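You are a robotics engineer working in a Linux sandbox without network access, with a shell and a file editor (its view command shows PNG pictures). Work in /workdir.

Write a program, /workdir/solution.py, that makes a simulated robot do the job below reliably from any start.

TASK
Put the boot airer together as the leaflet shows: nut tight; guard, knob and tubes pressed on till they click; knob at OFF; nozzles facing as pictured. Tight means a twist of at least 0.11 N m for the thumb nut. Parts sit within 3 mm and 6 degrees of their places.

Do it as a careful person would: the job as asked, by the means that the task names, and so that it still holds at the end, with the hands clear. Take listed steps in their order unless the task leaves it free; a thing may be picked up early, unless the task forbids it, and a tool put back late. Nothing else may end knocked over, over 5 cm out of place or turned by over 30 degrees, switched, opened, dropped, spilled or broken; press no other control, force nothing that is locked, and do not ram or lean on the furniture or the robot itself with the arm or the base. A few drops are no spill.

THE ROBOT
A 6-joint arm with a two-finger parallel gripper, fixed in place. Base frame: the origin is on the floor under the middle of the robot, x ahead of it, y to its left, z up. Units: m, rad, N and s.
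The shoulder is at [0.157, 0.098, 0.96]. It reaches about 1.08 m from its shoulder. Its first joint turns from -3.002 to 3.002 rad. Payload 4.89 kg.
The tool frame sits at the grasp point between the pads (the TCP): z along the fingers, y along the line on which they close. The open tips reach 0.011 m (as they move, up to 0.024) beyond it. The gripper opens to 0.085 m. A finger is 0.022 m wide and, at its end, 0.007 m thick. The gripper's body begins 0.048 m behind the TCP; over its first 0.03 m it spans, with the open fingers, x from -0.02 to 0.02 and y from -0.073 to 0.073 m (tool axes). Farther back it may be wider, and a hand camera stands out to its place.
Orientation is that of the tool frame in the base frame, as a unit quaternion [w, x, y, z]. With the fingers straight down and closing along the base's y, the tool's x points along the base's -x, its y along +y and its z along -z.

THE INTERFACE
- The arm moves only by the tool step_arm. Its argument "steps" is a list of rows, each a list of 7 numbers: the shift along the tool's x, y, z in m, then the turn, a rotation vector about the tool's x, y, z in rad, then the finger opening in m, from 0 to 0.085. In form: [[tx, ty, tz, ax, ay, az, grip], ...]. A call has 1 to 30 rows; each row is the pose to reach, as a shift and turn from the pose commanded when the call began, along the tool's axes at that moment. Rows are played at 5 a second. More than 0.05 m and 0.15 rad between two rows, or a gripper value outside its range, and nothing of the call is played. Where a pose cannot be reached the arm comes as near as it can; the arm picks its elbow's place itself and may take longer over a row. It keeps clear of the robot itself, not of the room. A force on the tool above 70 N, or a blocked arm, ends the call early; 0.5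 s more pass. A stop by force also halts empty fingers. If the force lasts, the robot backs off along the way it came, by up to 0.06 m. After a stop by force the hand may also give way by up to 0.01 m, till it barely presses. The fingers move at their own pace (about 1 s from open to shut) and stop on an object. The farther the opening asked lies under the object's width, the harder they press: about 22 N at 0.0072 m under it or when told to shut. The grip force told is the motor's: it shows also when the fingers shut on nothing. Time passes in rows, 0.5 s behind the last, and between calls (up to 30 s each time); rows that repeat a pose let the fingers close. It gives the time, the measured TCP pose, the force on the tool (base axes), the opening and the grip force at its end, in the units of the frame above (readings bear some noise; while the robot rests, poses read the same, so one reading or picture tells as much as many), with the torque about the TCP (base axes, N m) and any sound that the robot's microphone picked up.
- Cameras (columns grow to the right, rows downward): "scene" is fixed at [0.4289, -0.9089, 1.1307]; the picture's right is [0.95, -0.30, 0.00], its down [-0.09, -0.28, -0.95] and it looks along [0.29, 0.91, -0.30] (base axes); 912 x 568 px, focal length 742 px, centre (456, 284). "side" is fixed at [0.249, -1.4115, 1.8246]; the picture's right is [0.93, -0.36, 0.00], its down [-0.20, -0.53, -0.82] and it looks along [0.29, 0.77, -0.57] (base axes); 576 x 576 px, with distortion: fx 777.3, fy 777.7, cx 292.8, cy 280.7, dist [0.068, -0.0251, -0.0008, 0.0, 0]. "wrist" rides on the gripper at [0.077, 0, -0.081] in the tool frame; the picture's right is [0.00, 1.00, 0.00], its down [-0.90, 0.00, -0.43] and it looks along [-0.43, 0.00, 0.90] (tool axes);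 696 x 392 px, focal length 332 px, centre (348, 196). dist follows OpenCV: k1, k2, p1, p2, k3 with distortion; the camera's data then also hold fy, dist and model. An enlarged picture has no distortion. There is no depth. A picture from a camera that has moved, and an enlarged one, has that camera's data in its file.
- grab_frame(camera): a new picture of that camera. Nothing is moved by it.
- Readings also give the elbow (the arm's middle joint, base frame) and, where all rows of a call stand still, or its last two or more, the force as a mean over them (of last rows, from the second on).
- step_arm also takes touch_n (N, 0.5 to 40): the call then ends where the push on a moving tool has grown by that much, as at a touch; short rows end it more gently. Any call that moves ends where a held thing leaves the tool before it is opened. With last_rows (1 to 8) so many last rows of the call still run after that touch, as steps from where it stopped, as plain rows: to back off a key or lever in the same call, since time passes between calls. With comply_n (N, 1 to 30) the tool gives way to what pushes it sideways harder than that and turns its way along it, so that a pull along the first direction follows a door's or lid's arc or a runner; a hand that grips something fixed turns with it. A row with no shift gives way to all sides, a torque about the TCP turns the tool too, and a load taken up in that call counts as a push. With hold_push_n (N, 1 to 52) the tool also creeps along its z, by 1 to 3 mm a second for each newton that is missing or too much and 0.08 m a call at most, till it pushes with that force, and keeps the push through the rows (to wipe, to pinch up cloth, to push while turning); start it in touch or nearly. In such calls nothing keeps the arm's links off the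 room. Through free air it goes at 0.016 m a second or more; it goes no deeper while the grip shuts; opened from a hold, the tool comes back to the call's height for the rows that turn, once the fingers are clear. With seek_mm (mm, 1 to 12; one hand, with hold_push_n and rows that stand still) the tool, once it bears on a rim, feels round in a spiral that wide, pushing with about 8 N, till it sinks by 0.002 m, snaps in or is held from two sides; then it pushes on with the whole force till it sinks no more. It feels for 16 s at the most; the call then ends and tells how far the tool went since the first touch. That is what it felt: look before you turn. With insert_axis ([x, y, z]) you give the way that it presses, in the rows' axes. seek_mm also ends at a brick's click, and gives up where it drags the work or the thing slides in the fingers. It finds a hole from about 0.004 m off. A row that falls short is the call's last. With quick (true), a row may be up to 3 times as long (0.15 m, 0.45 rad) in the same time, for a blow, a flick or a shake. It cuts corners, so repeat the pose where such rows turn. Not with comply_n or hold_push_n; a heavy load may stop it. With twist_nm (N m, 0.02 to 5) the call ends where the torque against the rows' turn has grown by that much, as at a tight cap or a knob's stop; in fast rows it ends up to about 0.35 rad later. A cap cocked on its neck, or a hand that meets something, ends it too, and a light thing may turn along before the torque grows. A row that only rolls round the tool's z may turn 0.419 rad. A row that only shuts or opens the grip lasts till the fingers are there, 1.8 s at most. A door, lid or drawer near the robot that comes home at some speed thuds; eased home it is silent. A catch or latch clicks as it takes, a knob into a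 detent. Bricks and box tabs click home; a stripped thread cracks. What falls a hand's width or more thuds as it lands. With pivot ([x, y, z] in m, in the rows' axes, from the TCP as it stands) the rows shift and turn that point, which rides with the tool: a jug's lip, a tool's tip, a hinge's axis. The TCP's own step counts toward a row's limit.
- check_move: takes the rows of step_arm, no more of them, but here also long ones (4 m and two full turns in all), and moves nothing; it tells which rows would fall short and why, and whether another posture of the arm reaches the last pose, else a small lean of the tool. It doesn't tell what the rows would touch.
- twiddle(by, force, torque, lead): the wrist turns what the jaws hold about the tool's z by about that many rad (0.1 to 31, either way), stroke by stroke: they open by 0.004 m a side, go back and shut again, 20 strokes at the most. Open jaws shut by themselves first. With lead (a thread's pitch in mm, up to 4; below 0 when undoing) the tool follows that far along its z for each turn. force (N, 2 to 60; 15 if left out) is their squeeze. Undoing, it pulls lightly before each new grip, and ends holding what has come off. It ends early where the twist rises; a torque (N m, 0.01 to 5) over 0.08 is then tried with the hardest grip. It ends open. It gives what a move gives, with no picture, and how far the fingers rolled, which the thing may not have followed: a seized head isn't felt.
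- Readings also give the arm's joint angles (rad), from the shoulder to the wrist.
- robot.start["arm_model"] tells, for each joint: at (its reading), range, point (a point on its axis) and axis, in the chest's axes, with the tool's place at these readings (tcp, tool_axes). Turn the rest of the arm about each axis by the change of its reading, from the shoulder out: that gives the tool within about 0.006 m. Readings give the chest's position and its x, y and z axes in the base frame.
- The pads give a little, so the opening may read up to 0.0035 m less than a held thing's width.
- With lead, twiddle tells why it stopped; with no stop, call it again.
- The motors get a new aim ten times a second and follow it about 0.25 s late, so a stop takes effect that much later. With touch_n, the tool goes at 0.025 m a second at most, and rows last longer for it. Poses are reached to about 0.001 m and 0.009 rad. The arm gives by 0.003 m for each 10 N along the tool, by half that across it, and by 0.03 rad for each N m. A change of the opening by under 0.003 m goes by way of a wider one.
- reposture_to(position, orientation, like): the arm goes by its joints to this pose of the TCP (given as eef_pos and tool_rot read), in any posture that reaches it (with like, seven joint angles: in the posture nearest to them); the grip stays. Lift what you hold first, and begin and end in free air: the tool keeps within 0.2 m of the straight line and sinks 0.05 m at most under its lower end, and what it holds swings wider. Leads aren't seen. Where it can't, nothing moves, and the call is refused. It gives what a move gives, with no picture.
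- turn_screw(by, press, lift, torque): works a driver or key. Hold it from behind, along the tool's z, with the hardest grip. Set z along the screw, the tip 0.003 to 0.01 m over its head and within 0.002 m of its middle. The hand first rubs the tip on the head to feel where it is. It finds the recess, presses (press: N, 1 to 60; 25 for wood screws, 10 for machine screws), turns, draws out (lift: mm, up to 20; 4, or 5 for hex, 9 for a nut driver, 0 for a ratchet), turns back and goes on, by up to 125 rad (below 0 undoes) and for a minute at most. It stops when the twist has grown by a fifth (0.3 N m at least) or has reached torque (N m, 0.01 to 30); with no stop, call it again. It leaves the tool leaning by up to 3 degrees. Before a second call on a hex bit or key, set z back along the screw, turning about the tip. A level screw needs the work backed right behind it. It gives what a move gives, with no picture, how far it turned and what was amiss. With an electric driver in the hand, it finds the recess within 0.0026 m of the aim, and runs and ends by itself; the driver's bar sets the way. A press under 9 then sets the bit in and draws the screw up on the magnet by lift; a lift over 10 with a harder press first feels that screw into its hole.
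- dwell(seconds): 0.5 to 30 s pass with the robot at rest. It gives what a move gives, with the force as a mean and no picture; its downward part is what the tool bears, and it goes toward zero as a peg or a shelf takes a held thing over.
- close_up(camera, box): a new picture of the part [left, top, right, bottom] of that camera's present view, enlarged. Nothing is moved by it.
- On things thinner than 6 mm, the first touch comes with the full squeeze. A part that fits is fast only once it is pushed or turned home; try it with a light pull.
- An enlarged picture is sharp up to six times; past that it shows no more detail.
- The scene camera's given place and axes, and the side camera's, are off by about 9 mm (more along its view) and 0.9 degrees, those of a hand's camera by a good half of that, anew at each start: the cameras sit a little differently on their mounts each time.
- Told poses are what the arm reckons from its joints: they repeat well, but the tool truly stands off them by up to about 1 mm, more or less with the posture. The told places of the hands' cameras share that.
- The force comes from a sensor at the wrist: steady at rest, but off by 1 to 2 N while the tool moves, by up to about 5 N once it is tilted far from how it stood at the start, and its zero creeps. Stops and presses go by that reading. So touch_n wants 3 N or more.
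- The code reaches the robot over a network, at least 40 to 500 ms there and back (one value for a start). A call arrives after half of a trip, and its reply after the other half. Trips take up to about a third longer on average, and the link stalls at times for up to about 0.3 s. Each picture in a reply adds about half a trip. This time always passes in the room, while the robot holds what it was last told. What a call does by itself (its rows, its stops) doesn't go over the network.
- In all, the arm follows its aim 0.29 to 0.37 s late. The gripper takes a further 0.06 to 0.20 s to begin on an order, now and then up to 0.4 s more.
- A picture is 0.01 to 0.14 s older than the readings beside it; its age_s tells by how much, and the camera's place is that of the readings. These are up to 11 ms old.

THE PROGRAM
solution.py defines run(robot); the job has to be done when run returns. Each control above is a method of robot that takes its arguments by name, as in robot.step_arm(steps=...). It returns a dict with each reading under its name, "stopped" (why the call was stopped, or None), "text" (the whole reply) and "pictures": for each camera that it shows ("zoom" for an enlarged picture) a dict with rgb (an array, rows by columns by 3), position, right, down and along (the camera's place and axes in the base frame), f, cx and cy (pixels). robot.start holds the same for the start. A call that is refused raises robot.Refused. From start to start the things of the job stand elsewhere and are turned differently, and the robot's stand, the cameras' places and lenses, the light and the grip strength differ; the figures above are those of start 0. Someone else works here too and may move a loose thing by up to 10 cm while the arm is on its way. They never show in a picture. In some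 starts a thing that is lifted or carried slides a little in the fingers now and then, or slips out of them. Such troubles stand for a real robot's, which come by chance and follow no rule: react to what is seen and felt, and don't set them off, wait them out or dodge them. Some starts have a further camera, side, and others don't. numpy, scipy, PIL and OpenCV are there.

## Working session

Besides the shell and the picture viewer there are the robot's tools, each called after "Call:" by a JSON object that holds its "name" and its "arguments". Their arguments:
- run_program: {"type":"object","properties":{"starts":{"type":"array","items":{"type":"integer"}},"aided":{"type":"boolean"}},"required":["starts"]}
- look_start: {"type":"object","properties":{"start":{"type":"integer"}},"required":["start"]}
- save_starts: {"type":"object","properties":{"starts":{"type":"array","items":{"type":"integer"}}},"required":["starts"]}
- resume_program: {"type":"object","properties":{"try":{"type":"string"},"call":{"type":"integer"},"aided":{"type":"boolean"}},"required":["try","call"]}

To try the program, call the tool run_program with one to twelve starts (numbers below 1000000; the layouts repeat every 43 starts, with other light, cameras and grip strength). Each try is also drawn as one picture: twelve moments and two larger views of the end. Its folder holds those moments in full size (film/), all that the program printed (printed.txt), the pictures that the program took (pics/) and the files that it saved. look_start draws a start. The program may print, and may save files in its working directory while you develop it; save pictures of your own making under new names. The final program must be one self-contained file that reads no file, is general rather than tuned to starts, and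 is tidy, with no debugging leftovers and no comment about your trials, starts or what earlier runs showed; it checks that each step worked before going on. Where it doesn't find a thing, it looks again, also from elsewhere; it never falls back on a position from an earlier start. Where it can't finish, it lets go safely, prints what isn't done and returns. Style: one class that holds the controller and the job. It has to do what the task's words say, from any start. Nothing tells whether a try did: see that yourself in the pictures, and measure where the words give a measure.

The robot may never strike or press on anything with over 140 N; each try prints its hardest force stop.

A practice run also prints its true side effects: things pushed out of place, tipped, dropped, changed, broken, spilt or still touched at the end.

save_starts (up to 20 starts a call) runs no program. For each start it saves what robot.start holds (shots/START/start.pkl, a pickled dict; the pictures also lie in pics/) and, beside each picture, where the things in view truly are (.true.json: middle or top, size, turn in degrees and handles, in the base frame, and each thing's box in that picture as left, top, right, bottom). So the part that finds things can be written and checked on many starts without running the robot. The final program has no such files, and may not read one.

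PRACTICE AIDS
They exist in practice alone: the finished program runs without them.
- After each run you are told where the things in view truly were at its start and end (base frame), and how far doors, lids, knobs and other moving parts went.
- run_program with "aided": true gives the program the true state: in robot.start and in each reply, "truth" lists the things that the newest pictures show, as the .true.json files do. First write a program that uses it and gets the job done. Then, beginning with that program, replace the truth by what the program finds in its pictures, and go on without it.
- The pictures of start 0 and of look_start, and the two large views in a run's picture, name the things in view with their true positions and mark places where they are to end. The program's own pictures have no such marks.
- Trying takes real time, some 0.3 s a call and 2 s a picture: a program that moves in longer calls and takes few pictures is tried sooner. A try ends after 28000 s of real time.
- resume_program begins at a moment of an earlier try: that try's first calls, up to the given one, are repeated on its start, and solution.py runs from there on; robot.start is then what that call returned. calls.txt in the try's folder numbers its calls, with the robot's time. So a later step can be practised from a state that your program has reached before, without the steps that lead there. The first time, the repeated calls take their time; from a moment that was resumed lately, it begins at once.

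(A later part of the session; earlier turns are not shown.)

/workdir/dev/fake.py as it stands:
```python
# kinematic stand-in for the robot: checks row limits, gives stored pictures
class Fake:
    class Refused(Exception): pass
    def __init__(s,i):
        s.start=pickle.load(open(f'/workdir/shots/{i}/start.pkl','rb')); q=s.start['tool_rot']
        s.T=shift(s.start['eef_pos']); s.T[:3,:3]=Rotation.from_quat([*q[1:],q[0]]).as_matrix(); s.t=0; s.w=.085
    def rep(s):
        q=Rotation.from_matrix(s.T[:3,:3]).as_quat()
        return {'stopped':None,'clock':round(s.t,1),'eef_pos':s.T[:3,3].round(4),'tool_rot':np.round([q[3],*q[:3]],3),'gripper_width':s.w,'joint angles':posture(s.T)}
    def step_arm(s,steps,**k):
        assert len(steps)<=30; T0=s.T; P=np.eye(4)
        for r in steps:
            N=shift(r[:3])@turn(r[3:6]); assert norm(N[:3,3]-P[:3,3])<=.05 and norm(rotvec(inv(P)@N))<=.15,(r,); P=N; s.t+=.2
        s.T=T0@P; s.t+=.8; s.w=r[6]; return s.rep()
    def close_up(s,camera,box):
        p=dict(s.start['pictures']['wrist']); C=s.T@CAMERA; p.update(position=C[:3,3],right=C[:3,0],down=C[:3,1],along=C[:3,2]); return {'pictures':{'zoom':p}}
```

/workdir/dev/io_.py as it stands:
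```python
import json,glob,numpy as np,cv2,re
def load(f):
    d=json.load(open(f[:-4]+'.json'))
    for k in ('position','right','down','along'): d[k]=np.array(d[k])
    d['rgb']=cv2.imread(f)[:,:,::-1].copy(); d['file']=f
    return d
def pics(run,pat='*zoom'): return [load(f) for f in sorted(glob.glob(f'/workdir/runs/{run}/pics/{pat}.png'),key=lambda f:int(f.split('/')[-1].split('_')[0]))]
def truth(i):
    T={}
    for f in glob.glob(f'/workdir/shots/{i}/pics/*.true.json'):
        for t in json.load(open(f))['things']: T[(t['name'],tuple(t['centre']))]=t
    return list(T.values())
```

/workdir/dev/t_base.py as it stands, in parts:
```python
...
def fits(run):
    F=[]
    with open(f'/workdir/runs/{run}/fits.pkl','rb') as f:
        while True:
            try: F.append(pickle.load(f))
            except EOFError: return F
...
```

```bash
cd /workdir; sed -n 270,505p dev/p4_job.py
```

```text
    def start_nut(self):
        """Starts the held nut on its thread."""
        axis = self.seat_pose(MOTOR, 0, 0)[:3, 3]
        stroke = [shift(-Z * PITCH * spin / 2 / np.pi) @ about(axis, -Z * spin) @ self.tool
                  for spin in np.arange(1, 20) * 0.135]
        self.play(list(takewhile(lambda pose: posture(pose) is not None, stroke)))

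    def tighten(self, nut):
        """Runs the nut down its thread till the twist reaches the torque."""
        height = np.clip((inv(self.base) @ nut.pose)[2, 3], 0.078, 0.086)
        grasp = self.seat_pose(MOTOR, 0, height) @ self.grasp_pose(PINCHES[NUT][0], 0, 0)
        self.opening = 0.036
        self.travel(grasp @ shift(-Z * HOVER))
        self.glide(grasp, 0.02)
        for _ in range(6):
            self.note(self.robot.twiddle(by=31, force=15, torque=TIGHT, lead=PITCH / MM))
            self.log("  twiddled", self.tell(self.tool, self.base), self.now["stopped"], self.now.get("fingers rolled"))  #DEV
            if tight := "torque asked" in str(self.now["stopped"]):
                break
        self.glide(self.tool @ shift(-Z * HOVER))
        if not tight:
            raise Setback("the thumb nut did not come tight")

    def clings(self, seal):
        """Tells whether a seal that was let go still hangs on the finger that was inside it."""
        start = self.tool @ shift(-Y * 3.5 * MM) @ seal.hold
        view = self.close_look(SEAL, start, 0.012)
        nudges = [(0 * Z, s * 18 * self.tool[:3, n]) for n in (0, 1) for s in (-1, 1)]
        pose, quality = self.refit(seal, start, [view], nudges, (3, 4, 3, 12, 12, 10))
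        self.log("  clings", round(quality, 2), self.tell(pose, start)); self.keep("clings", SEAL, start, pose, quality, [view])  #DEV
        return quality > 0.45 and norm(pose[:3, 3] - start[:3, 3]) < 0.012

    def shed(self, seal, spot):
        """Wipes a clinging seal off against a bare spigot, so that it comes to lie on the deck."""
        def cost(pose):
            x, y, _ = np.abs(apply(inv(self.base) @ pose, -Y * 0.022)) / MM
            return (self.crowding([pose, pose @ shift(-Y * 0.012)], self.cargo(self.opening, seal),
                                  self.floors(), self.clutter(seal))
                    + max(0, x - 70, y - 140) + angle(pose[:3, 1], Y))

        start = min((self.seat_pose(spot, yaw, (DECK + 2) * MM) @ shift(Y * 0.042)
                     @ self.grasp_pose(BY_THE_WALL, 0, 0) for yaw in range(15, 360, 30)), key=cost)
        for stroke in (0.011, 0.013, 0.012):
            self.travel(start @ shift(-Z * HOVER))
            self.glide(start, 0.005, touch_n=5)
            self.glide(self.tool @ shift(-Y * stroke), 0.002, touch_n=12)
            self.glide(self.tool @ shift(-Z * HOVER), 0.02)
            if not self.clings(seal):
                break

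    def unhook(self, seal, spot):
        """Frees a seal that rides on its spigot's rim: one finger levels it, the other centres it."""
        high = (inv(self.base) @ seal.pose)[:2, 2] * -np.sign(seal.pose[2, 2])
        frame = self.seat_pose(spot, np.arctan2(-high[0], high[1]) / DEG, 0)
        crest = max(apply(inv(frame) @ seal.pose, SEAL.points), key=lambda point: point[2])[1] / MM
        first = min(crest - 1.5, 11)

        def pose(out, height, flip):
            return (frame @ shift(0, out * MM, height * MM) @ turn(X * 14 * DEG)
                    @ shift(0, -self.opening / 2, tip(self.opening)) @ turn(Z * flip) @ DOWN)

        self.opening = 0.042
        balls, others = self.cargo(self.opening), self.clutter(seal)
        flips = [flip for flip in (0, np.pi) if self.leeway(pose(first, 85, flip), balls, others) > 0]
        if flips:
            flip = min(flips, key=lambda flip: angle(pose(0, 0, flip)[:3, 1], Y))
            self.travel(pose(first, 104, flip))
            for self.opening, out, height in ((0.042, first + 2, 84.7), (0.036, 15.8, 84.7), (0.036, 15.8, 81)):
                self.glide(pose(out, height, flip), 0.002, touch_n=4)
                self.log("  unhook", self.tell(self.tool, pose(out, height, flip))); self.close_look(SEAL, seal.pose, .02)  #DEV
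            self.glide(pose(out, 104, flip))

    def push_down(self, seal, spot):
        """Presses a hanging seal level with its spigot's top, then strokes it down to the deck."""
        def pose(spin, height):
            return self.seat_pose(spot, spin, height + tip(0.024)) @ DOWN

        def cost(spin):
            return (self.crowding([pose(spin, 0.064), pose(spin, 0.1)], self.cargo(0.03), self.floors(),
                                  self.clutter(seal))
                    + 30 * abs(pose(spin, 0)[:3, 0] @ seal.pose[:3, 2]) + abs(spin) / 90)

        if apply(inv(self.base) @ seal.pose, SEAL.points)[:, 2].max() > 0.082:
            self.unhook(seal, spot)
        spin = min(range(-150, 151, 15), key=cost)
        self.opening = 0.019
        self.travel(pose(spin, 0.1))
        for opening, depth in ((0.019, 0.076), (0.0275, 0.061)):
            self.grip(opening)
            self.glide(pose(spin, depth), 0.003, touch_n=6)
            self.log("  pushed", self.tell(self.tool, pose(spin, 0)))  #DEV
            on_the_rim = self.tool[2, 3] > pose(spin, 0.082)[2, 3]
            self.glide(pose(spin, 0.092))
            if on_the_rim:
                break
        self.glide(pose(spin, 0.12))

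    def is_seated(self, part, step, spot):
        """Looks at a part on a spot, in doubt also from the sides; tells whether it sits right."""
        kind, views = part.kind, []
        yaw = rotvec(inv(self.base) @ part.pose)[2] / DEG
        yaw = min(step.yaws or [yaw], key=lambda right: abs(wrap(right - yaw, 360)))
        seat = self.seat_pose(spot, yaw, step.seat)
        middle = apply(seat, kind.middle)
        nudges = [((part.pose - seat)[:3, 3] / MM, rotvec(part.pose @ inv(seat)) / DEG)]
        nudges += [(Z * up, 0 * Z) for up in (6, 12, 18, 24)] + HANGING * (kind is SEAL)
        for side in (0, 1, -1):
            if side:
                self.opening = OPEN
                self.gaze(middle + (-0.09, 0.06 * side, 0.21), middle)
            views.append(self.close_look(kind, seat, 0.016))
            pose, quality = self.refit(part, seat, views, nudges, (1 + 4 * abs(side),) * 2 + (8, 4, 4, 20))
            self.log("  seated", round(quality, 2), self.tell(pose, seat)); self.keep("seated", kind, seat, pose, quality, views)  #DEV
            error = inv(seat) @ pose
            if (quality > 0.55 and norm(error[:2, 3]) < 2.5 * MM and -4 * MM < error[2, 3] < 2.2 * MM
                    and angle(error[:3, 2], Z) < 4.5 * DEG
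                    and (not step.yaws or abs(rotvec(error)[2]) < 3.5 * DEG)):
                part.pose = seat
                return True
        if quality < 0.55:
            raise Setback(f"the {kind.name} is not on its seat")
        part.pose = pose
        return False

    def spot_under(self, part, step):
        """The free spot that a part is on, if any."""
        where = apply(inv(self.base) @ part.pose, part.kind.middle)[:2] / MM
        return next((spot for spot in self.free_spots(step) if norm(where - spot) < 7), None)

    def confirm(self, part, step):
        """Counts a part on a spot as fitted if it sits right; a seal is helped down if need be."""
        for remedies_left in (3, 2, 1, 0):
            spot = self.spot_under(part, step)
            if spot and self.is_seated(part, step, spot):
                part.seat = spot
                return True
            if not (remedies_left and part.kind is SEAL and self.spot_under(part, step)):
                return False
            self.push_down(part, spot)

    def fit_next(self, step):
        """Fits one more part of a step, the most awkward first, or makes it easier to take."""
        spots = self.free_spots(step)
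        parts = [part for part in self.parts if part.kind is step.kind and not part.seat]
        if not parts:
            raise Setback(f"a {step.kind.name} was not found")
        astray = [part for part in parts if (inv(self.base) @ part.pose)[2, 3] > 0.045]
        if astray and not step.clicks and step.kind is not NUT and self.confirm(astray[0], step):
            return
        parts = astray or parts
        plans = [plan for plan in (self.plan_fitting(part, step, spots, AWKWARD) for part in parts) if plan]
        if not plans and self.make_reachable(parts[0], step, spots):
            return
        plan = max(plans, key=lambda plan: plan.cost) if plans else self.plan_fitting(parts[0], step, spots)
        if plan is None:
            raise Setback(f"the {step.kind.name} cannot be taken")
        part = plan.part
        spot, yaw = self.pick(plan, lambda: self.plan_fitting(part, step, spots)).goal
        if self.lift():
            self.insert(step, spot, yaw)
            if step.clicks:
                self.press_home()
            if part.kind is NUT:
                self.start_nut()
        elif not self.spot_under(part, step):
            raise Setback(f"the {step.kind.name} is stuck")
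        elif part.kind is KNOB:
            self.glide(self.seat_pose(spot, yaw, self.height()) @ inv(part.hold), twist_nm=0.1)
        self.let_go()
        if part.kind is NUT:
            self.tighten(part)
        if part.kind is SEAL and self.clings(part):
            self.shed(part, spot)
            raise Setback("the seal ring clung to a finger")
        self.confirm(part, step)

    def recover(self):
        """Frees the hand after a setback: what it holds goes back to where it came from."""
        if self.load:
            self.grip(self.opening)
        if not self.holding():
            self.load = None
        elif self.height() > 0.09 or self.lift():
            self.set_down(self.load.pose)
        else:
            self.let_go()

    def free_spots(self, step):
        taken = [part.seat for part in self.parts if part.kind is step.kind]
        return [spot for spot in step.spots if spot not in taken]

    def do_step(self, step):
        self.doubt, fresh = 0, True
        for _ in range(3 * len(step.spots) + 6):
            try:
                if not fresh:
                    self.recover()
                    self.find_parts(self.tour(SURVEY))
                self.fit_next(step)
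                fresh = True
            except (Setback, self.robot.Refused) as setback:
                print(f"Trying again: {setback}.")
                self.log("SETBACK", setback)  #DEV
                self.doubt, fresh = self.doubt + 1, False
                if self.now["clock"] > 1700: break  #DEV
            if not self.free_spots(step):
                return
        raise Setback(f"the {step.kind.name} could not be fitted")

    def withdraw(self):
        """Leaves the hand empty and clear of everything."""
        for _ in range(3):
            try:
                self.recover()
                self.travel(shift(HOME) @ DOWN)
                return
            except (Setback, self.robot.Refused) as setback:
                print(f"While withdrawing: {setback}.")

    def work(self):
        try:
            self.get_bearings()
            import os  #DEV
            if os.path.exists("/workdir/dev/hook.py"): exec(open("/workdir/dev/hook.py").read(), globals()); hook(self)  #DEV
            for step in STEPS:
                self.do_step(step)
        except (Setback, self.robot.Refused) as setback:
            print(f"Stopped: {setback}.")
        if self.base is not None:
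            self.withdraw()
        missing = [f"{len(self.free_spots(step))} {step.kind.name}" for step in STEPS if self.free_spots(step)]
        print("Not fitted: " + ", ".join(missing) + "." if missing else "The boot airer is assembled.")


def run(robot):
    Assembler(robot).work()
```

```bash
cd /workdir; for s in 49 50 90; do echo == $s; grep -n "guard" -A14 runs/021_start$s/log.txt | sed -n 15,60p | cut -c1-170; done; cat dev/shots.py; cat dev/t_base.py; cat dev/off.py
```

```text
== 49
15-64 #16 found seal ring 0.87 [-212.2 -234.9 9.0 | 1.3 0.8 -0.0]
--
43:319 #24 plan fan guard 0.0 (0, 0.0, 0, 74) ((-40, 40), 0)
44-323 #25   inspect 0.9 [0.1 -0.7 -1.2 | -0.3 -0.2 0.0] [-246.9 44.3 -1.2 | -0.3 -0.2 0.0]
45:323 #25 plan fan guard 0.0 (0, 0.0, 0, 74) ((-40, 40), 0)
46-326 #26   inspect 0.94 [-0.0 0.4 -0.7 | -0.0 -0.3 0.0] [-247.0 44.9 -0.7 | -0.0 -0.3 0.0]
47-333 #26   grip [-0.3 0.2 -0.2 | -0.3 -0.2 -0.1] 0.0595 22.4 [0.3, 0.0, 1.5]
48-339 #27   hold 0.73 [0.4 0.2 1.4 | 0.2 -0.6 0.0] 0.0595
49-348 #27     stopped in row 15: the force on the tool changed by as much as was asked; the commanded pose now lies on the row's line, as far along as the tool got snap 
50-348 #27   lower 5 True [-39.8 40.2 52.6 | 0.2 -0.0 0.1] 0.0595
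51-351 #28   seated 0.51 [-0.4 0.1 -1.5 | 0.1 0.2 0.0]
52-354 #29   seated 0.51 [-0.4 0.1 -1.5 | 0.1 0.3 -0.0]
53-359 #30   seated 0.52 [-0.9 0.2 -1.2 | 0.2 0.8 0.0]
54:359 #30 SETBACK the fan guard is not on its seat
55-398 #40 base 0.51 [-0.0 0.0 0.0 | 0.0 0.0 -0.1]
56:398 #40 found fan guard 0.54 [-40.8 40.3 52.9 | 0.2 1.0 0.0]
57-398 #40 found long tube 0.93 [-101.0 -416.0 0.0 | -0.1 -0.1 0.0]
58-398 #40 found long tube 0.89 [78.0 299.7 -0.0 | 0.1 0.0 0.0]
59-398 #40 found short tube 0.86 [-71.3 -359.4 0.2 | 0.3 0.1 -0.0]
60-398 #40 found short tube 0.9 [-144.9 248.1 -0.3 | 0.2 0.1 -0.0]
61-398 #40 found boot nozzle 1.0 [-175.5 -137.7 0.0 | 0.1 1.1 13.5]
62-398 #40 found boot nozzle 0.87 [-121.6 477.8 -11.4 | -1.5 1.9 129.7]
63-398 #40 found mitten nozzle 0.99 [-69.2 369.8 -0.2 | 0.3 0.0 119.9]
64-398 #40 found mitten nozzle 0.97 [139.6 -375.1 11.2 | 73.2 80.3 68.4]
65-398 #40 found drip collar 0.97 [34.3 -392.0 0.1 | -0.7 -0.6 0.0]
66-398 #40 found drip collar 0.99 [-198.3 420.1 0.2 | 1.5 -1.8 -0.0]
67-398 #40 found air filter 0.61 [-219.9 -62.7 0.4 | 0.0 -1.4 -0.0]
68-398 #40 found seal ring 0.85 [-212.2 -309.7 8.8 | 1.4 0.1 -0.0]
69-398 #40 found seal ring 0.86 [-212.0 234.8 8.2 | 0.4 0.9 -0.0]
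70-398 #40 found seal ring 0.87 [-211.9 309.8 8.3 | -0.9 -0.3 -0.0]
--
73:398 #40 SETBACK the fan guard cannot be taken
74-466 #50 base 0.54 [-0.0 0.2 0.0 | 0.0 0.0 -0.0]
75:466 #50 found fan guard 0.58 [-40.7 40.3 52.9 | -0.1 0.9 0.0]
76-466 #50 found long tube 0.93 [-101.1 -415.9 -0.3 | -0.1 0.0 0.0]
77-466 #50 found long tube 0.89 [77.8 299.7 -0.1 | -0.0 0.0 0.0]
78-466 #50 found short tube 0.87 [-71.1 -359.3 0.2 | 0.3 -0.0 0.0]
79-466 #50 found short tube 0.9 [-145.0 247.8 -0.0 | 0.1 0.1 0.0]
80-466 #50 found boot nozzle 1.0 [-175.3 -138.0 0.1 | -0.0 1.0 13.5]
81-466 #50 found boot nozzle 0.88 [-121.8 478.0 -11.0 | -1.3 1.6 129.7]
82-466 #50 found mitten nozzle 1.0 [-69.1 369.7 0.1 | 0.1 0.0 119.9]
83-466 #50 found mitten nozzle 0.94 [139.8 -375.0 11.1 | 73.3 80.4 68.3]
84-466 #50 found drip collar 0.98 [34.3 -391.9 0.3 | -0.8 -0.7 0.0]
85-466 #50 found drip collar 0.99 [-198.5 420.1 0.5 | 1.6 -1.6 -0.0]
86-466 #50 found air filter 0.6 [-219.8 -63.0 0.4 | -0.1 -1.3 0.0]
87-466 #50 found seal ring 0.85 [-212.1 -309.8 8.6 | 0.4 0.1 -0.0]
== 50
15-47 #16 found seal ring 0.84 [-212.2 -234.8 9.2 | 0.9 -0.4 -0.0]
--
45:296 #25 plan fan guard 0.0 (0, 0.0, 0, 74) ((-40, 40), 0)
46-299 #26   inspect 0.92 [-0.0 -0.4 -1.1 | -0.3 -0.2 0.0] [-161.1 -37.4 -1.1 | -0.3 -0.2 0.0]
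47:299 #26 plan fan guard 0.0 (0, 0.0, 0, 74) ((-40, 40), 0)
48-301 #27   inspect 0.95 [0.0 0.1 -0.8 | -0.1 -0.2 -0.0] [-161.2 -37.2 -0.8 | -0.1 -0.2 -0.0]
49-306 #27   grip [0.0 0.1 -0.6 | 0.0 0.1 -0.4] 0.0596 30.5 [0.2, 0.4, 0.4]
50-311 #28   hold 0.72 [0.6 0.2 1.3 | -0.2 -1.4 0.0] 0.0596
51-318 #28     stopped in row 15: the force on the tool changed by as much as was asked; the commanded pose now lies on the row's line, as far along as the tool got snap 
52-318 #28   lower 5 True [-40.4 39.9 53.1 | 0.0 -0.2 -0.1] 0.0596
53-321 #29   seated 0.55 [-0.3 0.1 -1.7 | 0.2 -0.0 0.0]
54-323 #30   seated 0.51 [-0.6 0.1 -1.6 | 0.3 0.3 0.0]
55-326 #31   seated 0.51 [-0.6 0.1 -1.5 | 0.3 0.4 0.0]
56:326 #31 SETBACK the fan guard is not on its seat
57-355 #41 base 0.56 [-0.1 0.0 0.0 | 0.0 0.0 -0.0]
58:355 #41 found fan guard 0.51 [-41.1 40.2 52.9 | 0.4 1.1 0.0]
59-355 #41 found long tube 0.91 [15.7 352.3 -0.0 | -0.1 0.1 0.0]
60-355 #41 found long tube 0.79 [37.4 -194.8 0.3 | 0.0 0.2 0.0]
61-355 #41 found short tube 0.9 [-246.4 368.4 -0.7 | -0.3 0.4 0.0]
62-355 #41 found short tube 0.85 [207.2 -325.7 7.3 | -71.7 -65.2 65.4]
63-355 #41 found boot nozzle 0.97 [-42.9 208.6 -0.3 | -0.4 1.3 -95.5]
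64-355 #41 found boot nozzle 0.94 [109.9 -358.7 0.1 | -0.4 0.6 60.9]
65-355 #41 found mitten nozzle 0.98 [-32.7 -256.3 0.4 | -0.0 0.8 108.2]
66-355 #41 found mitten nozzle 0.85 [-148.9 466.7 -10.9 | 0.9 0.9 109.9]
67-355 #41 found drip collar 0.92 [-31.6 432.0 -0.6 | -0.0 -0.0 -0.0]
68-355 #41 found drip collar 0.97 [-218.7 -467.0 -4.3 | 11.6 0.2 -0.0]
69-355 #41 found air filter 0.65 [-203.9 -163.0 0.9 | -0.6 -2.2 0.0]
70-355 #41 found seal ring 0.83 [-212.4 -234.8 9.2 | 0.2 0.3 -0.0]
71-355 #41 found seal ring 0.86 [-212.0 234.8 8.2 | -0.4 -1.9 0.0]
72-355 #41 found seal ring 0.84 [-212.3 -309.8 9.1 | 0.8 -0.7 -0.0]
--
75:355 #41 SETBACK the fan guard cannot be taken
76-411 #51 base 0.52 [-0.0 -0.2 0.0 | 0.0 0.0 -0.1]
77:411 #51 found fan guard 0.56 [-41.0 40.1 52.6 | 0.1 1.3 0.0]
78-411 #51 found long tube 0.9 [15.6 352.3 -0.5 | -0.1 0.2 0.0]
79-411 #51 found long tube 0.8 [37.2 -194.9 0.0 | -0.0 0.4 -0.0]
80-411 #51 found short tube 0.91 [-246.2 368.5 0.5 | -0.2 0.0 0.0]
81-411 #51 found short tube 0.85 [207.5 -325.7 7.4 | -71.5 -65.3 65.5]
82-411 #51 found boot nozzle 0.95 [-42.9 208.4 -0.4 | -0.5 1.2 -95.6]
83-411 #51 found boot nozzle 0.93 [109.8 -358.8 0.2 | -0.5 0.7 60.9]
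84-411 #51 found mitten nozzle 0.95 [-32.3 -256.4 0.6 | -0.3 0.8 108.3]
85-411 #51 found mitten nozzle 0.81 [-148.5 466.0 -10.3 | -0.1 1.0 109.8]
86-411 #51 found drip collar 0.94 [-31.7 432.0 -0.2 | 0.4 0.3 -0.0]
87-411 #51 found drip collar 0.96 [-218.7 -467.0 -4.5 | 11.6 0.4 -0.0]
88-411 #51 found air filter 0.65 [-203.8 -162.8 0.9 | -0.6 -2.3 -0.0]
89-411 #51 found seal ring 0.83 [-212.1 235.1 8.5 | -0.6 0.6 -0.0]
== 90
15-56 #16 found seal ring 0.84 [-212.1 -309.8 8.5 | 2.3 1.7 -0.0]
--
36:146 #32 found fan guard 0.93 [-242.8 73.8 -0.4 | -0.1 -0.1 -0.0]
37-146 #32 found long tube 0.92 [60.9 396.6 -0.2 | 0.0 -0.1 0.0]
38-146 #32 found long tube 0.93 [-84.8 -593.4 6.4 | -89.6 1.4 -1.4]
39-146 #32 found short tube 0.82 [-5.9 249.8 -0.1 | 0.1 -0.1 -0.0]
40-146 #32 found short tube 0.94 [104.8 -321.0 0.0 | -0.2 0.0 0.0]
41-146 #32 found boot nozzle 1.0 [-59.5 357.2 -0.8 | -0.6 1.5 71.0]
42-146 #32 found boot nozzle 0.99 [-60.3 -337.6 -0.8 | 0.5 1.2 -23.9]
43-146 #32 found mitten nozzle 0.98 [18.7 -209.3 0.2 | -0.3 0.4 90.0]
44-146 #32 found mitten nozzle 0.96 [-246.2 360.0 -0.7 | 0.3 0.3 -1.2]
45-146 #32 found drip collar 0.97 [-188.1 -415.0 -0.0 | -1.1 -1.3 0.0]
46-146 #32 found drip collar 0.95 [-193.6 470.9 -6.1 | -10.4 0.1 0.0]
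47-146 #32 found air filter 0.64 [-255.3 -72.0 0.1 | -0.7 -2.8 0.0]
48-146 #32 found seal ring 0.83 [-211.9 -309.8 8.3 | 1.2 0.3 -0.0]
49-146 #32 found seal ring 0.83 [-211.9 -234.9 8.3 | 1.0 1.2 0.0]
50-146 #32 found seal ring 0.83 [-212.0 234.8 8.1 | 1.8 1.4 -0.0]
--
67:349 #36 plan fan guard 0.0 (0, 0.0, 0, 74) ((-40, 40), 0)
68-353 #37   inspect 0.91 [0.1 -0.1 -1.4 | -0.3 -0.3 0.0] [-242.8 73.7 -1.4 | -0.3 -0.3 0.0]
69:353 #37 plan fan guard 0.0 (0, 0.0, 0, 74) ((-40, 40), 0)
70-355 #38   inspect 0.94 [0.1 -0.0 -1.6 | -0.1 -0.2 0.0] [-242.9 73.8 -1.6 | -0.1 -0.2 0.0]
71-362 #38   grip [0.2 -0.1 0.0 | -0.3 0.4 -0.1] 0.06 20.0 [-0.2, -1.3, 0.5]
72-368 #39   hold 0.77 [0.3 0.4 1.8 | 0.0 -1.2 0.0] 0.06
73-375 #39     stopped in row 15: the force on the tool changed by as much as was asked; the commanded pose now lies on the row's line, as far along as the tool got snap 
74-375 #39   lower 5 True [-40.1 40.4 52.3 | 0.2 0.1 0.1] 0.06
75-378 #40   seated 0.54 [0.1 0.3 -1.9 | 0.0 -0.2 -0.0]
76-382 #41   seated 0.53 [0.0 0.2 -1.8 | 0.1 -0.1 -0.0]
77-386 #42   seated 0.53 [0.0 0.3 -1.8 | 0.1 -0.1 -0.0]
78:386 #42 SETBACK the fan guard is not on its seat
79-421 #52 base 0.52 [0.2 0.1 0.0 | 0.0 0.0 -0.0]
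80:421 #52 found fan guard 0.56 [-40.5 40.6 52.8 | 0.5 0.7 0.0]
81-421 #52 found long tube 0.91 [60.8 396.5 0.1 | 0.1 -0.0 0.0]
82-421 #52 found long tube 0.91 [-84.8 -593.4 6.2 | -89.6 1.4 -1.4]
83-421 #52 found short tube 0.94 [104.7 -320.9 0.4 | -0.1 0.1 -0.0]
84-421 #52 found short tube 0.8 [-6.0 249.8 -0.1 | 0.1 0.0 0.0]
85-421 #52 found boot nozzle 0.99 [-59.5 357.4 -0.4 | -0.4 1.5 71.1]
86-421 #52 found boot nozzle 1.0 [-60.5 -337.7 -0.6 | 0.3 1.3 -23.9]
87-421 #52 found mitten nozzle 0.98 [18.8 -209.2 0.3 | -0.2 0.4 89.8]
88-421 #52 found mitten nozzle 0.98 [-246.1 360.1 -0.1 | 0.4 0.3 -0.9]
89-421 #52 found drip collar 0.98 [-188.4 -415.0 0.2 | -1.2 -1.1 0.0]
90-421 #52 found drip collar 0.96 [-193.8 470.8 -5.0 | -10.6 -0.1 0.0]
91-421 #52 found air filter 0.65 [-255.6 -72.1 0.0 | -1.1 -2.5 -0.0]
92-421 #52 found seal ring 0.84 [-212.1 -309.8 8.3 | 1.5 0.6 -0.0]
93-421 #52 found seal ring 0.84 [-212.1 234.9 8.6 | 0.7 1.2 -0.0]
94-421 #52 found seal ring 0.84 [-212.0 -234.9 8.3 | 1.4 0.9 -0.0]
"""shots.py run cols n n n ... : montage of shots with the fitted outline"""
exec(open('/workdir/dev/off.py').read())
run=sys.argv[1]; cols=int(sys.argv[2]); ns=[int(x) for x in sys.argv[3:]]
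fs=sorted(glob.glob(f'/workdir/runs/{run}/pics/*zoom.png'),key=lambda f:int(f.split('/')[-1].split('_')[0]))
F=[]
if os.path.exists(f'/workdir/runs/{run}/fits.pkl'):
    with open(f'/workdir/runs/{run}/fits.pkl','rb') as f:
        while True:
            try: F.append(pickle.load(f))
            except EOFError: break
a=blank(); ims=[]
for n in ns:
    r=[x for x in F if abs(n) in x['views']]
    if r: a.mount=r[-1]['mount']
    v=a.as_view(load(fs[abs(n)-1]),r[-1]['width'] if r else .085); im=v.rgb.copy()
    if r and n>0: draw(a,v,KINDS[r[-1]['kind']],r[-1]['pose'],im=im)
    cv2.putText(im,f"{abs(n)} {r[-1]['tag'] if r else ''}",(5,20),0,.6,(255,255,0),2); ims.append(im)
while len(ims)%cols: ims.append(ims[0]*0)
m=np.vstack([np.hstack(ims[i:i+cols]) for i in range(0,len(ims),cols)])
if m.shape[1]>1500: m=cv2.resize(m,None,fx=1500/m.shape[1],fy=1500/m.shape[1],interpolation=cv2.INTER_AREA)
save('/tmp/m.png',m)
exec(open('/workdir/dev/off.py').read())
import re
def fits(run):
    F=[]
    with open(f'/workdir/runs/{run}/fits.pkl','rb') as f:
        while True:
            try: F.append(pickle.load(f))
            except EOFError: return F
def scene(run):
    fs=sorted(glob.glob(f'/workdir/runs/{run}/pics/*zoom.png'),key=lambda f:int(f.split('/')[-1].split('_')[0]))
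    F=fits(run); r=F[0]; a=blank()
    for k in 'base board mount cast white'.split(): setattr(a,k,r[k])
    a.leaflet=[solid(p) for p in r['leaflet']]
    ends=sorted({int(m) for m in re.findall(r'#(\d+) found',open(f'/workdir/runs/{run}/log.txt').read())})
    def views(e): return [a.as_view(load(f),.085) for f in fs[e-10:e]]
    def parts(e):
        r=([x for x in F if x['views'][-1]>e] or F[-1:])[0]
        return [Record(kind=KINDS[n],pose=p,seat=s) for n,p,s in r['parts']]
    return a,ends,views,parts
if __name__=='__main__':
  for run in sys.argv[1:]:
    a,ends,views,parts=scene(run)
    for e in ends[:5]:
        a.parts=parts(e); V=views(e); t=time.time()
        p,q=a.fit(CASING,a.base,V,a.clutter(),6,(5,5,.1,.1,.1,3))
        print(run,e,round(q,2),a.tell(p,a.base),round(rotvec(inv(a.base)@p)[2]/DEG,2),f'{time.time()-t:.1f}s')
  save('/tmp/m.png',np.vstack([np.hstack([draw(a,V[i],CASING,p,a.clutter()) for i in r]) for r in ((2,3),(7,8))]))
import sys,os,pickle; sys.path.insert(0,'/workdir/dev')
from io_ import *
_src=''.join(open(f).read() for f in sorted(glob.glob('/workdir/dev/p[0-9]_*.py')))
open('/tmp/_sol.py','w').write(_src); exec(compile(_src,'/tmp/_sol.py','exec'))
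np.set_printoptions(precision=4, suppress=True, linewidth=170)
KINDS={k.name:k for k in (FAN,NUT,GUARD,FILTER,KNOB,SEAL,SHORT,LONG,COLLAR,BOOT,MITTEN)}
def blank():
    a=Assembler.__new__(Assembler); a.mount=np.eye(4); a.cast=np.ones(3,np.float32); a.parts=[]; a.log=lambda *x:None; a.load=None; return a
def setup(runs):
    a=blank(); V=[a.as_view(p,0.085) for r in runs for p in pics(r)]
    bs=[a.spot_base(v) for v in V]; print('spot',''.join('x' if b is not None else '.' for b in bs))
    a.base=[b for b in bs if b is not None][0]; ok=a.solve_mount(V); a.learn_cast(V); a.board=a.base.copy()
    print(ok,a.base[:3,3],rotvec(a.base),a.mount[:3,3],rotvec(a.mount),a.cast)
    return a,V
def ortho(a,V,z,res=0.001,xr=(-0.32,0.5),yr=(-0.65,0.65)):
    x=np.arange(*xr,res);y=np.arange(*yr,res); P=apply(a.base,np.stack([*np.meshgrid(x,y,indexing='ij'),np.full((len(x),len(y)),z)],-1))
    out=[]
    for v in V:
        q=a.project(v,P); m=1-cv2.dilate(a.outline_mask(v,v.fingers,v.tool),np.ones((5,5),np.uint8))
        ok=a.framed(v,q)&(a.sample(m,q)>0); im=a.sample(v.rgb,q).astype(np.float32); im[~ok]=np.nan; out.append(im)
    return np.nan_to_num(np.nanmean(out,0)).astype(np.uint8)
def save(f,im): cv2.imwrite(f,np.ascontiguousarray(im[:,:,::-1]))
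import io,contextlib,time
STARTS=[0,1,2,3,4,6,7,12,13,17,18,19]
def quiet(s,run='011'):
    with contextlib.redirect_stdout(io.StringIO()): return setup([f'{run}_start{s}'])
def draw(a,v,k,P,hiders=[],im=None,sc=1,col=(0,255,0)):
    if im is None: im=cv2.resize(v.rgb,None,fx=sc,fy=sc,interpolation=cv2.INTER_CUBIC)
    p,n,m,_=a.contour(v,k,P,hiders)
    for q,mm in zip((a.project(v,p)+.5)*sc-.5,m): cv2.circle(im,tuple((q*16).round().astype(int)),20,(255,0,255) if mm else col,-1,cv2.LINE_AA,4)
    return im
def desc(a,k,P):
    L=inv(a.base)@P; return f"{(apply(L,k.middle)*1000).round(1)} tilt {angle(L[:3,2],Z)/DEG:.1f} yaw {np.arctan2(L[1,0],L[0,0])/DEG:.1f}"
def world(s,run='011'):
    a,V=quiet(s,run); a.load=None; L=a.find_leaflet(V[6:11]); a.L=L
    a.leaflet=moved(L,LEAFLET_STAND) if L is not None else moved(a.board,LEAFLET_ZONE)
    a.find_parts(V[:16]); return a,V
def compare(a,T):
    off=a.base[:3,3]-[t for t in T if t['name']=='heater base'][0]['centre']+[0,0,.043]; out=[]
    for p in a.parts:
        c=apply(p.pose,(p.kind.points.min(0)+p.kind.points.max(0))/2); tt=[t for t in T if t['name']==p.kind.name]; tilt=angle(p.pose[:3,2],Z)/DEG
        t=min(tt,key=lambda t:norm(c-off-t['centre'])) if tt else None
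        if t and 'tube' not in p.kind.name:
            e=norm(c-off-t['centre'])*1000; de=tilt-t.get('tilt',tilt)
            if e>2 or abs(de)>5 or p.quality<.7: out.append(f'{p.kind.name} q{p.quality:.2f} e{e:.1f} dt{de:.0f}')
        elif tilt>5 or p.quality<.75: out.append(f'{p.kind.name} q{p.quality:.2f} t{tilt:.0f}')
    return out
```

```bash
cd /workdir; export OMP_NUM_THREADS=1; cat > dev/qual.py <<'E'
import pickle,glob,sys,collections,numpy as np
D=collections.defaultdict(list)
for pat in sys.argv[1:]:
  for f in sorted(glob.glob(f'/workdir/runs/{pat}*/fits.pkl')):
    with open(f,'rb') as h:
        while True:
            try: r=pickle.load(h)
            except EOFError: break
            D[r['tag'],r['kind']].append((r['quality'],f.split('/')[3].replace('_start',':'),r['views'][-1]))
for k in sorted(D):
    v=sorted(D[k]); q=np.array([x[0] for x in v])
    print(f"{k[0]:8}{k[1]:14} n={len(q):3} p10={np.percentile(q,10):.2f} med={np.median(q):.2f} low:",' '.join(f"{a:.2f}@{b}#{c}" for a,b,c in v[:4]))
E
python3 dev/qual.py 020 021; python3 dev/shots.py 021_start49 3 28 29 30 -28 -29 -30
```

```text
clings  seal ring      n= 84 p10=0.05 med=0.10 low: 0.03@021:52#41 0.04@021:62#40 0.04@020:54#54 0.04@021:56#41
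hold    air filter     n= 33 p10=0.69 med=0.74 low: 0.69@021:44#38 0.69@020:54#39 0.69@020:54#40 0.69@020:54#38
hold    boot nozzle    n= 81 p10=0.92 med=0.99 low: 0.78@021:61#100 0.84@021:53#105 0.87@020:59#117 0.88@021:53#111
hold    drip collar    n= 74 p10=0.81 med=0.83 low: 0.78@021:44#80 0.79@020:54#90 0.79@021:53#92 0.80@021:44#79
hold    fan guard      n= 25 p10=0.72 med=0.77 low: 0.70@020:8#28 0.71@021:62#27 0.72@021:50#28 0.72@020:54#28
hold    fan wheel      n= 26 p10=0.76 med=0.83 low: 0.75@021:44#19 0.75@020:54#19 0.76@020:8#20 0.77@020:8#19
hold    long tube      n= 48 p10=0.70 med=0.75 low: 0.66@020:8#72 0.67@020:47#149 0.69@021:62#73 0.69@021:51#73
hold    mitten nozzle  n= 62 p10=0.88 med=0.96 low: 0.85@021:44#88 0.86@020:1#192 0.86@020:1#194 0.87@020:1#193
hold    seal ring      n= 84 p10=0.78 med=0.81 low: 0.76@020:8#58 0.76@021:44#57 0.76@021:62#54 0.77@020:54#63
hold    short tube     n= 51 p10=0.68 med=0.73 low: 0.55@021:44#62 0.63@020:1#165 0.66@020:8#68 0.66@021:62#59
hold    thumb nut      n= 26 p10=0.77 med=0.81 low: 0.76@020:55#23 0.76@020:46#23 0.77@020:47#23 0.77@020:8#24
hold    timer knob     n= 41 p10=0.80 med=0.86 low: 0.76@020:5#49 0.78@020:5#62 0.79@020:5#63 0.80@020:45#31
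inspect air filter     n= 42 p10=0.79 med=0.83 low: 0.74@020:46#33 0.76@020:46#34 0.78@020:8#34 0.78@021:51#33
inspect boot nozzle    n= 84 p10=0.93 med=1.00 low: 0.82@021:62#93 0.83@021:43#98 0.83@021:62#92 0.84@021:61#98
inspect drip collar    n= 84 p10=0.82 med=0.96 low: 0.52@020:47#160 0.79@020:8#79 0.79@021:51#80 0.79@021:51#81
inspect fan guard      n= 50 p10=0.77 med=0.91 low: 0.05@020:59#25 0.67@020:54#27 0.69@020:54#26 0.75@020:55#25
inspect fan wheel      n= 48 p10=0.93 med=0.95 low: 0.90@021:44#17 0.91@021:62#17 0.92@020:58#18 0.93@021:62#18
inspect long tube      n=113 p10=0.73 med=0.81 low: 0.64@021:53#76 0.64@021:53#75 0.64@020:45#83 0.66@020:46#74
inspect mitten nozzle  n= 86 p10=0.97 med=1.00 low: 0.91@020:45#103 0.94@020:45#102 0.95@020:58#85 0.95@021:53#96
inspect seal ring      n=184 p10=0.93 med=0.98 low: 0.06@020:57#67 0.07@020:57#80 0.89@020:1#47 0.89@021:52#39
inspect short tube     n=125 p10=0.72 med=0.79 low: 0.68@020:58#57 0.69@020:47#66 0.69@020:54#70 0.70@021:53#66
inspect thumb nut      n= 52 p10=0.74 med=0.82 low: 0.48@021:90#22 0.72@021:50#22 0.72@021:52#22 0.73@021:50#23
inspect timer knob     n= 44 p10=0.76 med=0.83 low: 0.73@020:54#31 0.74@020:45#30 0.75@020:47#30 0.75@020:8#31
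seated  air filter     n= 24 p10=0.87 med=0.92 low: 0.83@020:5#69 0.83@020:46#36 0.85@021:52#36 0.90@020:54#42
seated  boot nozzle    n= 41 p10=0.97 med=0.99 low: 0.75@021:53#106 0.83@021:43#103 0.94@020:55#103 0.96@020:55#97
seated  drip collar    n= 56 p10=0.79 med=0.83 low: 0.76@020:47#177 0.78@020:45#97 0.78@020:5#120 0.78@021:44#85
seated  fan guard      n= 30 p10=0.51 med=0.65 low: 0.51@021:50#30 0.51@021:50#31 0.51@021:49#29 0.51@021:49#28
seated  fan wheel      n= 24 p10=0.92 med=0.95 low: 0.91@021:44#20 0.92@021:51#20 0.92@020:8#21 0.92@021:90#20
seated  long tube      n= 42 p10=0.82 med=0.86 low: 0.78@020:8#73 0.79@020:47#151 0.80@021:51#74 0.82@021:62#69
seated  mitten nozzle  n= 42 p10=0.93 med=0.97 low: 0.81@020:57#126 0.86@020:60#89 0.91@020:55#92 0.92@020:5#128
seated  seal ring      n=138 p10=0.85 med=0.90 low: 0.81@020:8#43 0.82@020:54#47 0.82@020:8#42 0.83@020:54#48
seated  short tube     n= 42 p10=0.85 med=0.88 low: 0.67@021:44#63 0.73@020:1#166 0.80@020:47#87 0.82@020:8#69
seated  thumb nut      n= 24 p10=0.83 med=0.90 low: 0.66@021:90#36 0.71@021:53#24 0.83@021:52#24 0.85@021:49#24
seated  timer knob     n= 21 p10=0.93 med=0.96 low: 0.93@021:61#32 0.93@020:54#33 0.93@020:5#64 0.93@020:8#33
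```

View /tmp/m.png

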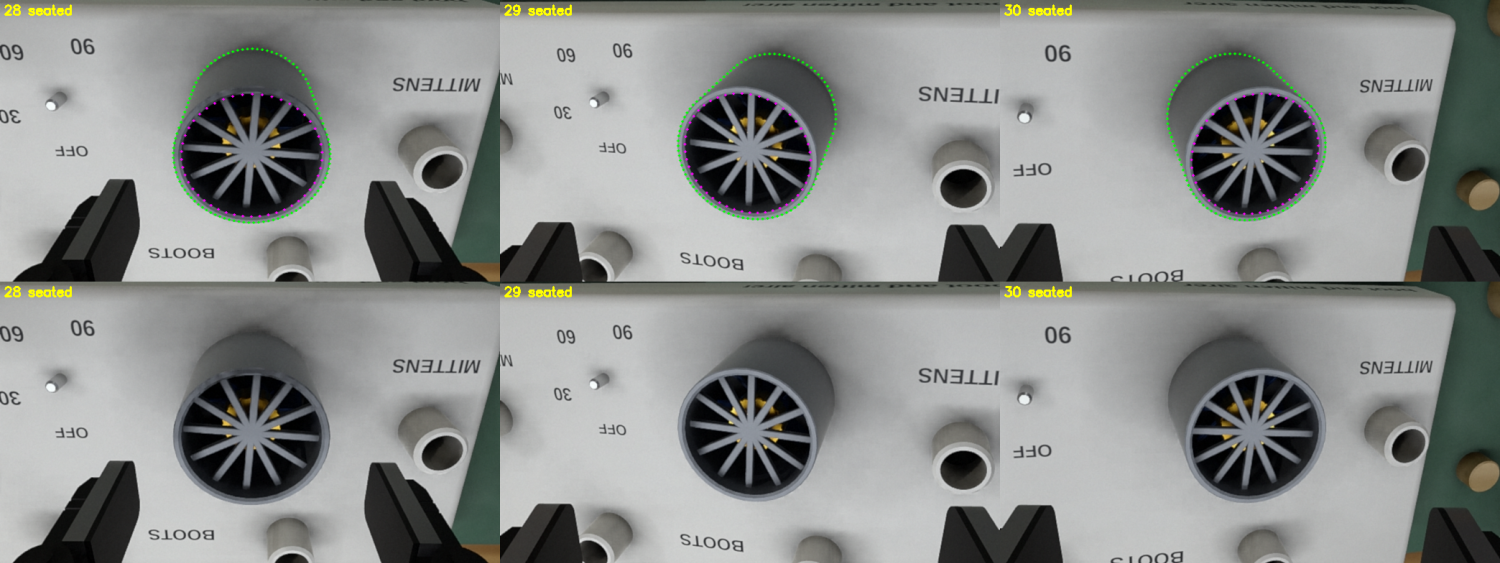

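```bash
cd /workdir; export OMP_NUM_THREADS=1; grep -n "boot\|SETBACK\|^[0-9]* #[0-9]* base" runs/021_start51/log.txt | cut -c1-190 | head -30; echo; grep -n "boot\|SETBACK\|^[0-9]* #[0-9]* base" runs/020_start8/log.txt | cut -c1-190; cat dev/t_job.py
```

```text
6:62 #16 found boot nozzle 0.99 [-150.8 -212.4 -0.5 | 0.9 0.9 -99.3]
7:62 #16 found boot nozzle 0.96 [58.8 390.4 0.2 | -0.1 0.6 -14.3]
20:62 #16 base [825.6 195.0 749.6 | 0.0 0.1 -0.8] mount [1.4 -2.5 4.1 | -0.1 -0.3 0.2] True
208:921 #102 plan boot nozzle 0.5 (0, 0.0, 0, 44) ((50, -62), 0)
210:931 #103 plan boot nozzle 0.5 (0, 0.0, 0, 44) ((50, -62), 0)
223:974 #108 SETBACK the boot nozzle cannot be taken
224:1014 #118 base 0.52 [-0.3 0.5 0.0 | 0.0 0.0 -0.2]
225:1014 #118 found boot nozzle 0.99 [58.7 390.7 -0.0 | 0.3 0.7 -14.6]
226:1014 #118 SETBACK the boot nozzle cannot be taken
227:1062 #128 base 0.54 [-0.4 0.6 0.0 | 0.0 0.0 -0.2]
228:1062 #128 found boot nozzle 0.99 [58.8 390.8 -0.2 | 0.4 0.8 -14.4]
229:1062 #128 SETBACK the boot nozzle cannot be taken
230:1109 #138 base 0.51 [0.4 -0.1 0.0 | 0.0 0.0 -0.0]
231:1109 #138 found boot nozzle 0.98 [58.8 390.5 -0.0 | 0.2 0.6 -14.4]
232:1109 #138 SETBACK the boot nozzle cannot be taken
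233:1156 #148 base 0.55 [-0.1 -0.2 0.0 | 0.0 0.0 0.0]
234:1156 #148 found boot nozzle 0.99 [58.5 390.6 0.2 | 0.2 0.8 -14.4]
235:1156 #148 SETBACK the boot nozzle cannot be taken
236:1204 #158 base 0.54 [0.1 -0.3 0.0 | 0.0 0.0 0.0]
237:1204 #158 found boot nozzle 0.98 [58.5 390.8 -0.1 | 0.5 0.8 -14.7]
238:1204 #158 SETBACK the boot nozzle cannot be taken
239:1251 #168 base 0.56 [0.0 -0.6 0.0 | 0.0 0.0 -0.1]
240:1251 #168 found boot nozzle 0.99 [58.7 390.5 -0.2 | 0.2 0.9 -14.6]
241:1251 #168 SETBACK the boot nozzle cannot be taken
242:1299 #178 base 0.48 [0.0 -0.4 0.0 | 0.0 0.0 0.0]
243:1299 #178 found boot nozzle 0.98 [58.7 390.9 -0.3 | 0.3 0.7 -14.4]
244:1299 #178 SETBACK the boot nozzle cannot be taken
245:1346 #188 base 0.56 [-0.0 -0.6 0.0 | 0.0 0.0 0.0]
246:1346 #188 found boot nozzle 0.97 [58.8 390.4 -0.0 | 0.2 0.8 -14.6]
247:1346 #188 SETBACK the boot nozzle cannot be taken

6:46 #16 found boot nozzle 1.0 [-151.1 -212.8 -0.5 | 0.7 0.9 -99.3]
7:46 #16 found boot nozzle 0.98 [58.9 390.7 -0.2 | -0.1 0.7 -14.4]
20:46 #16 base [825.5 195.5 749.7 | 0.1 -0.1 -0.7] mount [-6.1 -0.8 3.4 | 0.5 -0.6 -0.0] True
216:731 #104 plan boot nozzle 8.8 (0, 0.0, -50, 44) ((50, -62), 0)
218:737 #105 plan boot nozzle 8.8 (0, 0.0, -50, 44) ((50, -62), 0)
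226:761 #109 plan boot nozzle 0.5 (0, 0.0, 0, 44) ((50, 62), 0)
228:766 #110 plan boot nozzle 0.5 (0, 0.0, 0, 44) ((50, 62), 0)
# dry run of the job logic on stored worlds with a kinematic robot and perfect vision
exec(open('/workdir/dev/off.py').read()); exec(open('/workdir/dev/fake.py').read())
class F(Fake):
    def rep(s):
        r=super().rep(); r.update(heard='snap',text='',grip_force=0,contact_force=0,ft_torque=0)
        if s.held: r['gripper_width']=s.w+.008
        return r
    held=False
    def step_arm(s,steps,**k):
        if not any(steps[0][:6]) and len(steps)==2 and steps[0][6]!=s.w: s.held=steps[0][6]<s.w
        return super().step_arm(steps,**k)
    def twiddle(s,**k): r=s.rep(); r['stopped']='torque asked'; r['text']='tight'; return r
def dry(W,s=0):
    a=Assembler(F(s)); out=[]
    def log(*w):
        if w[0]=='SETBACK' or (w[0]=='plan' and (w[2]>5 or w[4]=='aside')): out.append(' '.join(map(str,w[1:])))
    a.clings=lambda p:False; a.log=log; a.keep=lambda *x:None; a.refit=lambda part,start,*x:(start,1.0)
    def gb():
        a.base,L,P=W; a.board=a.base; a.leaflet=moved(L,LEAFLET_STAND)
        a.parts=[Record(kind=KINDS[n],pose=a.settled(KINDS[n],p,9,4),seat=None) for n,p in P]
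    a.get_bearings=gb; a.find_parts=lambda v:None; t=time.time()
    with contextlib.redirect_stdout(io.StringIO()) as o: a.work()
    return f'{time.time()-t:.0f}s sim {a.robot.t:.0f}',out,o.getvalue()[-60:].strip()
if __name__=='__main__':
    os.chdir('/tmp')
    for s in STARTS[int(sys.argv[1])::2]: print(s,*dry(pickle.load(open(f'/tmp/w{s}.pkl','rb')),s),flush=True)
```

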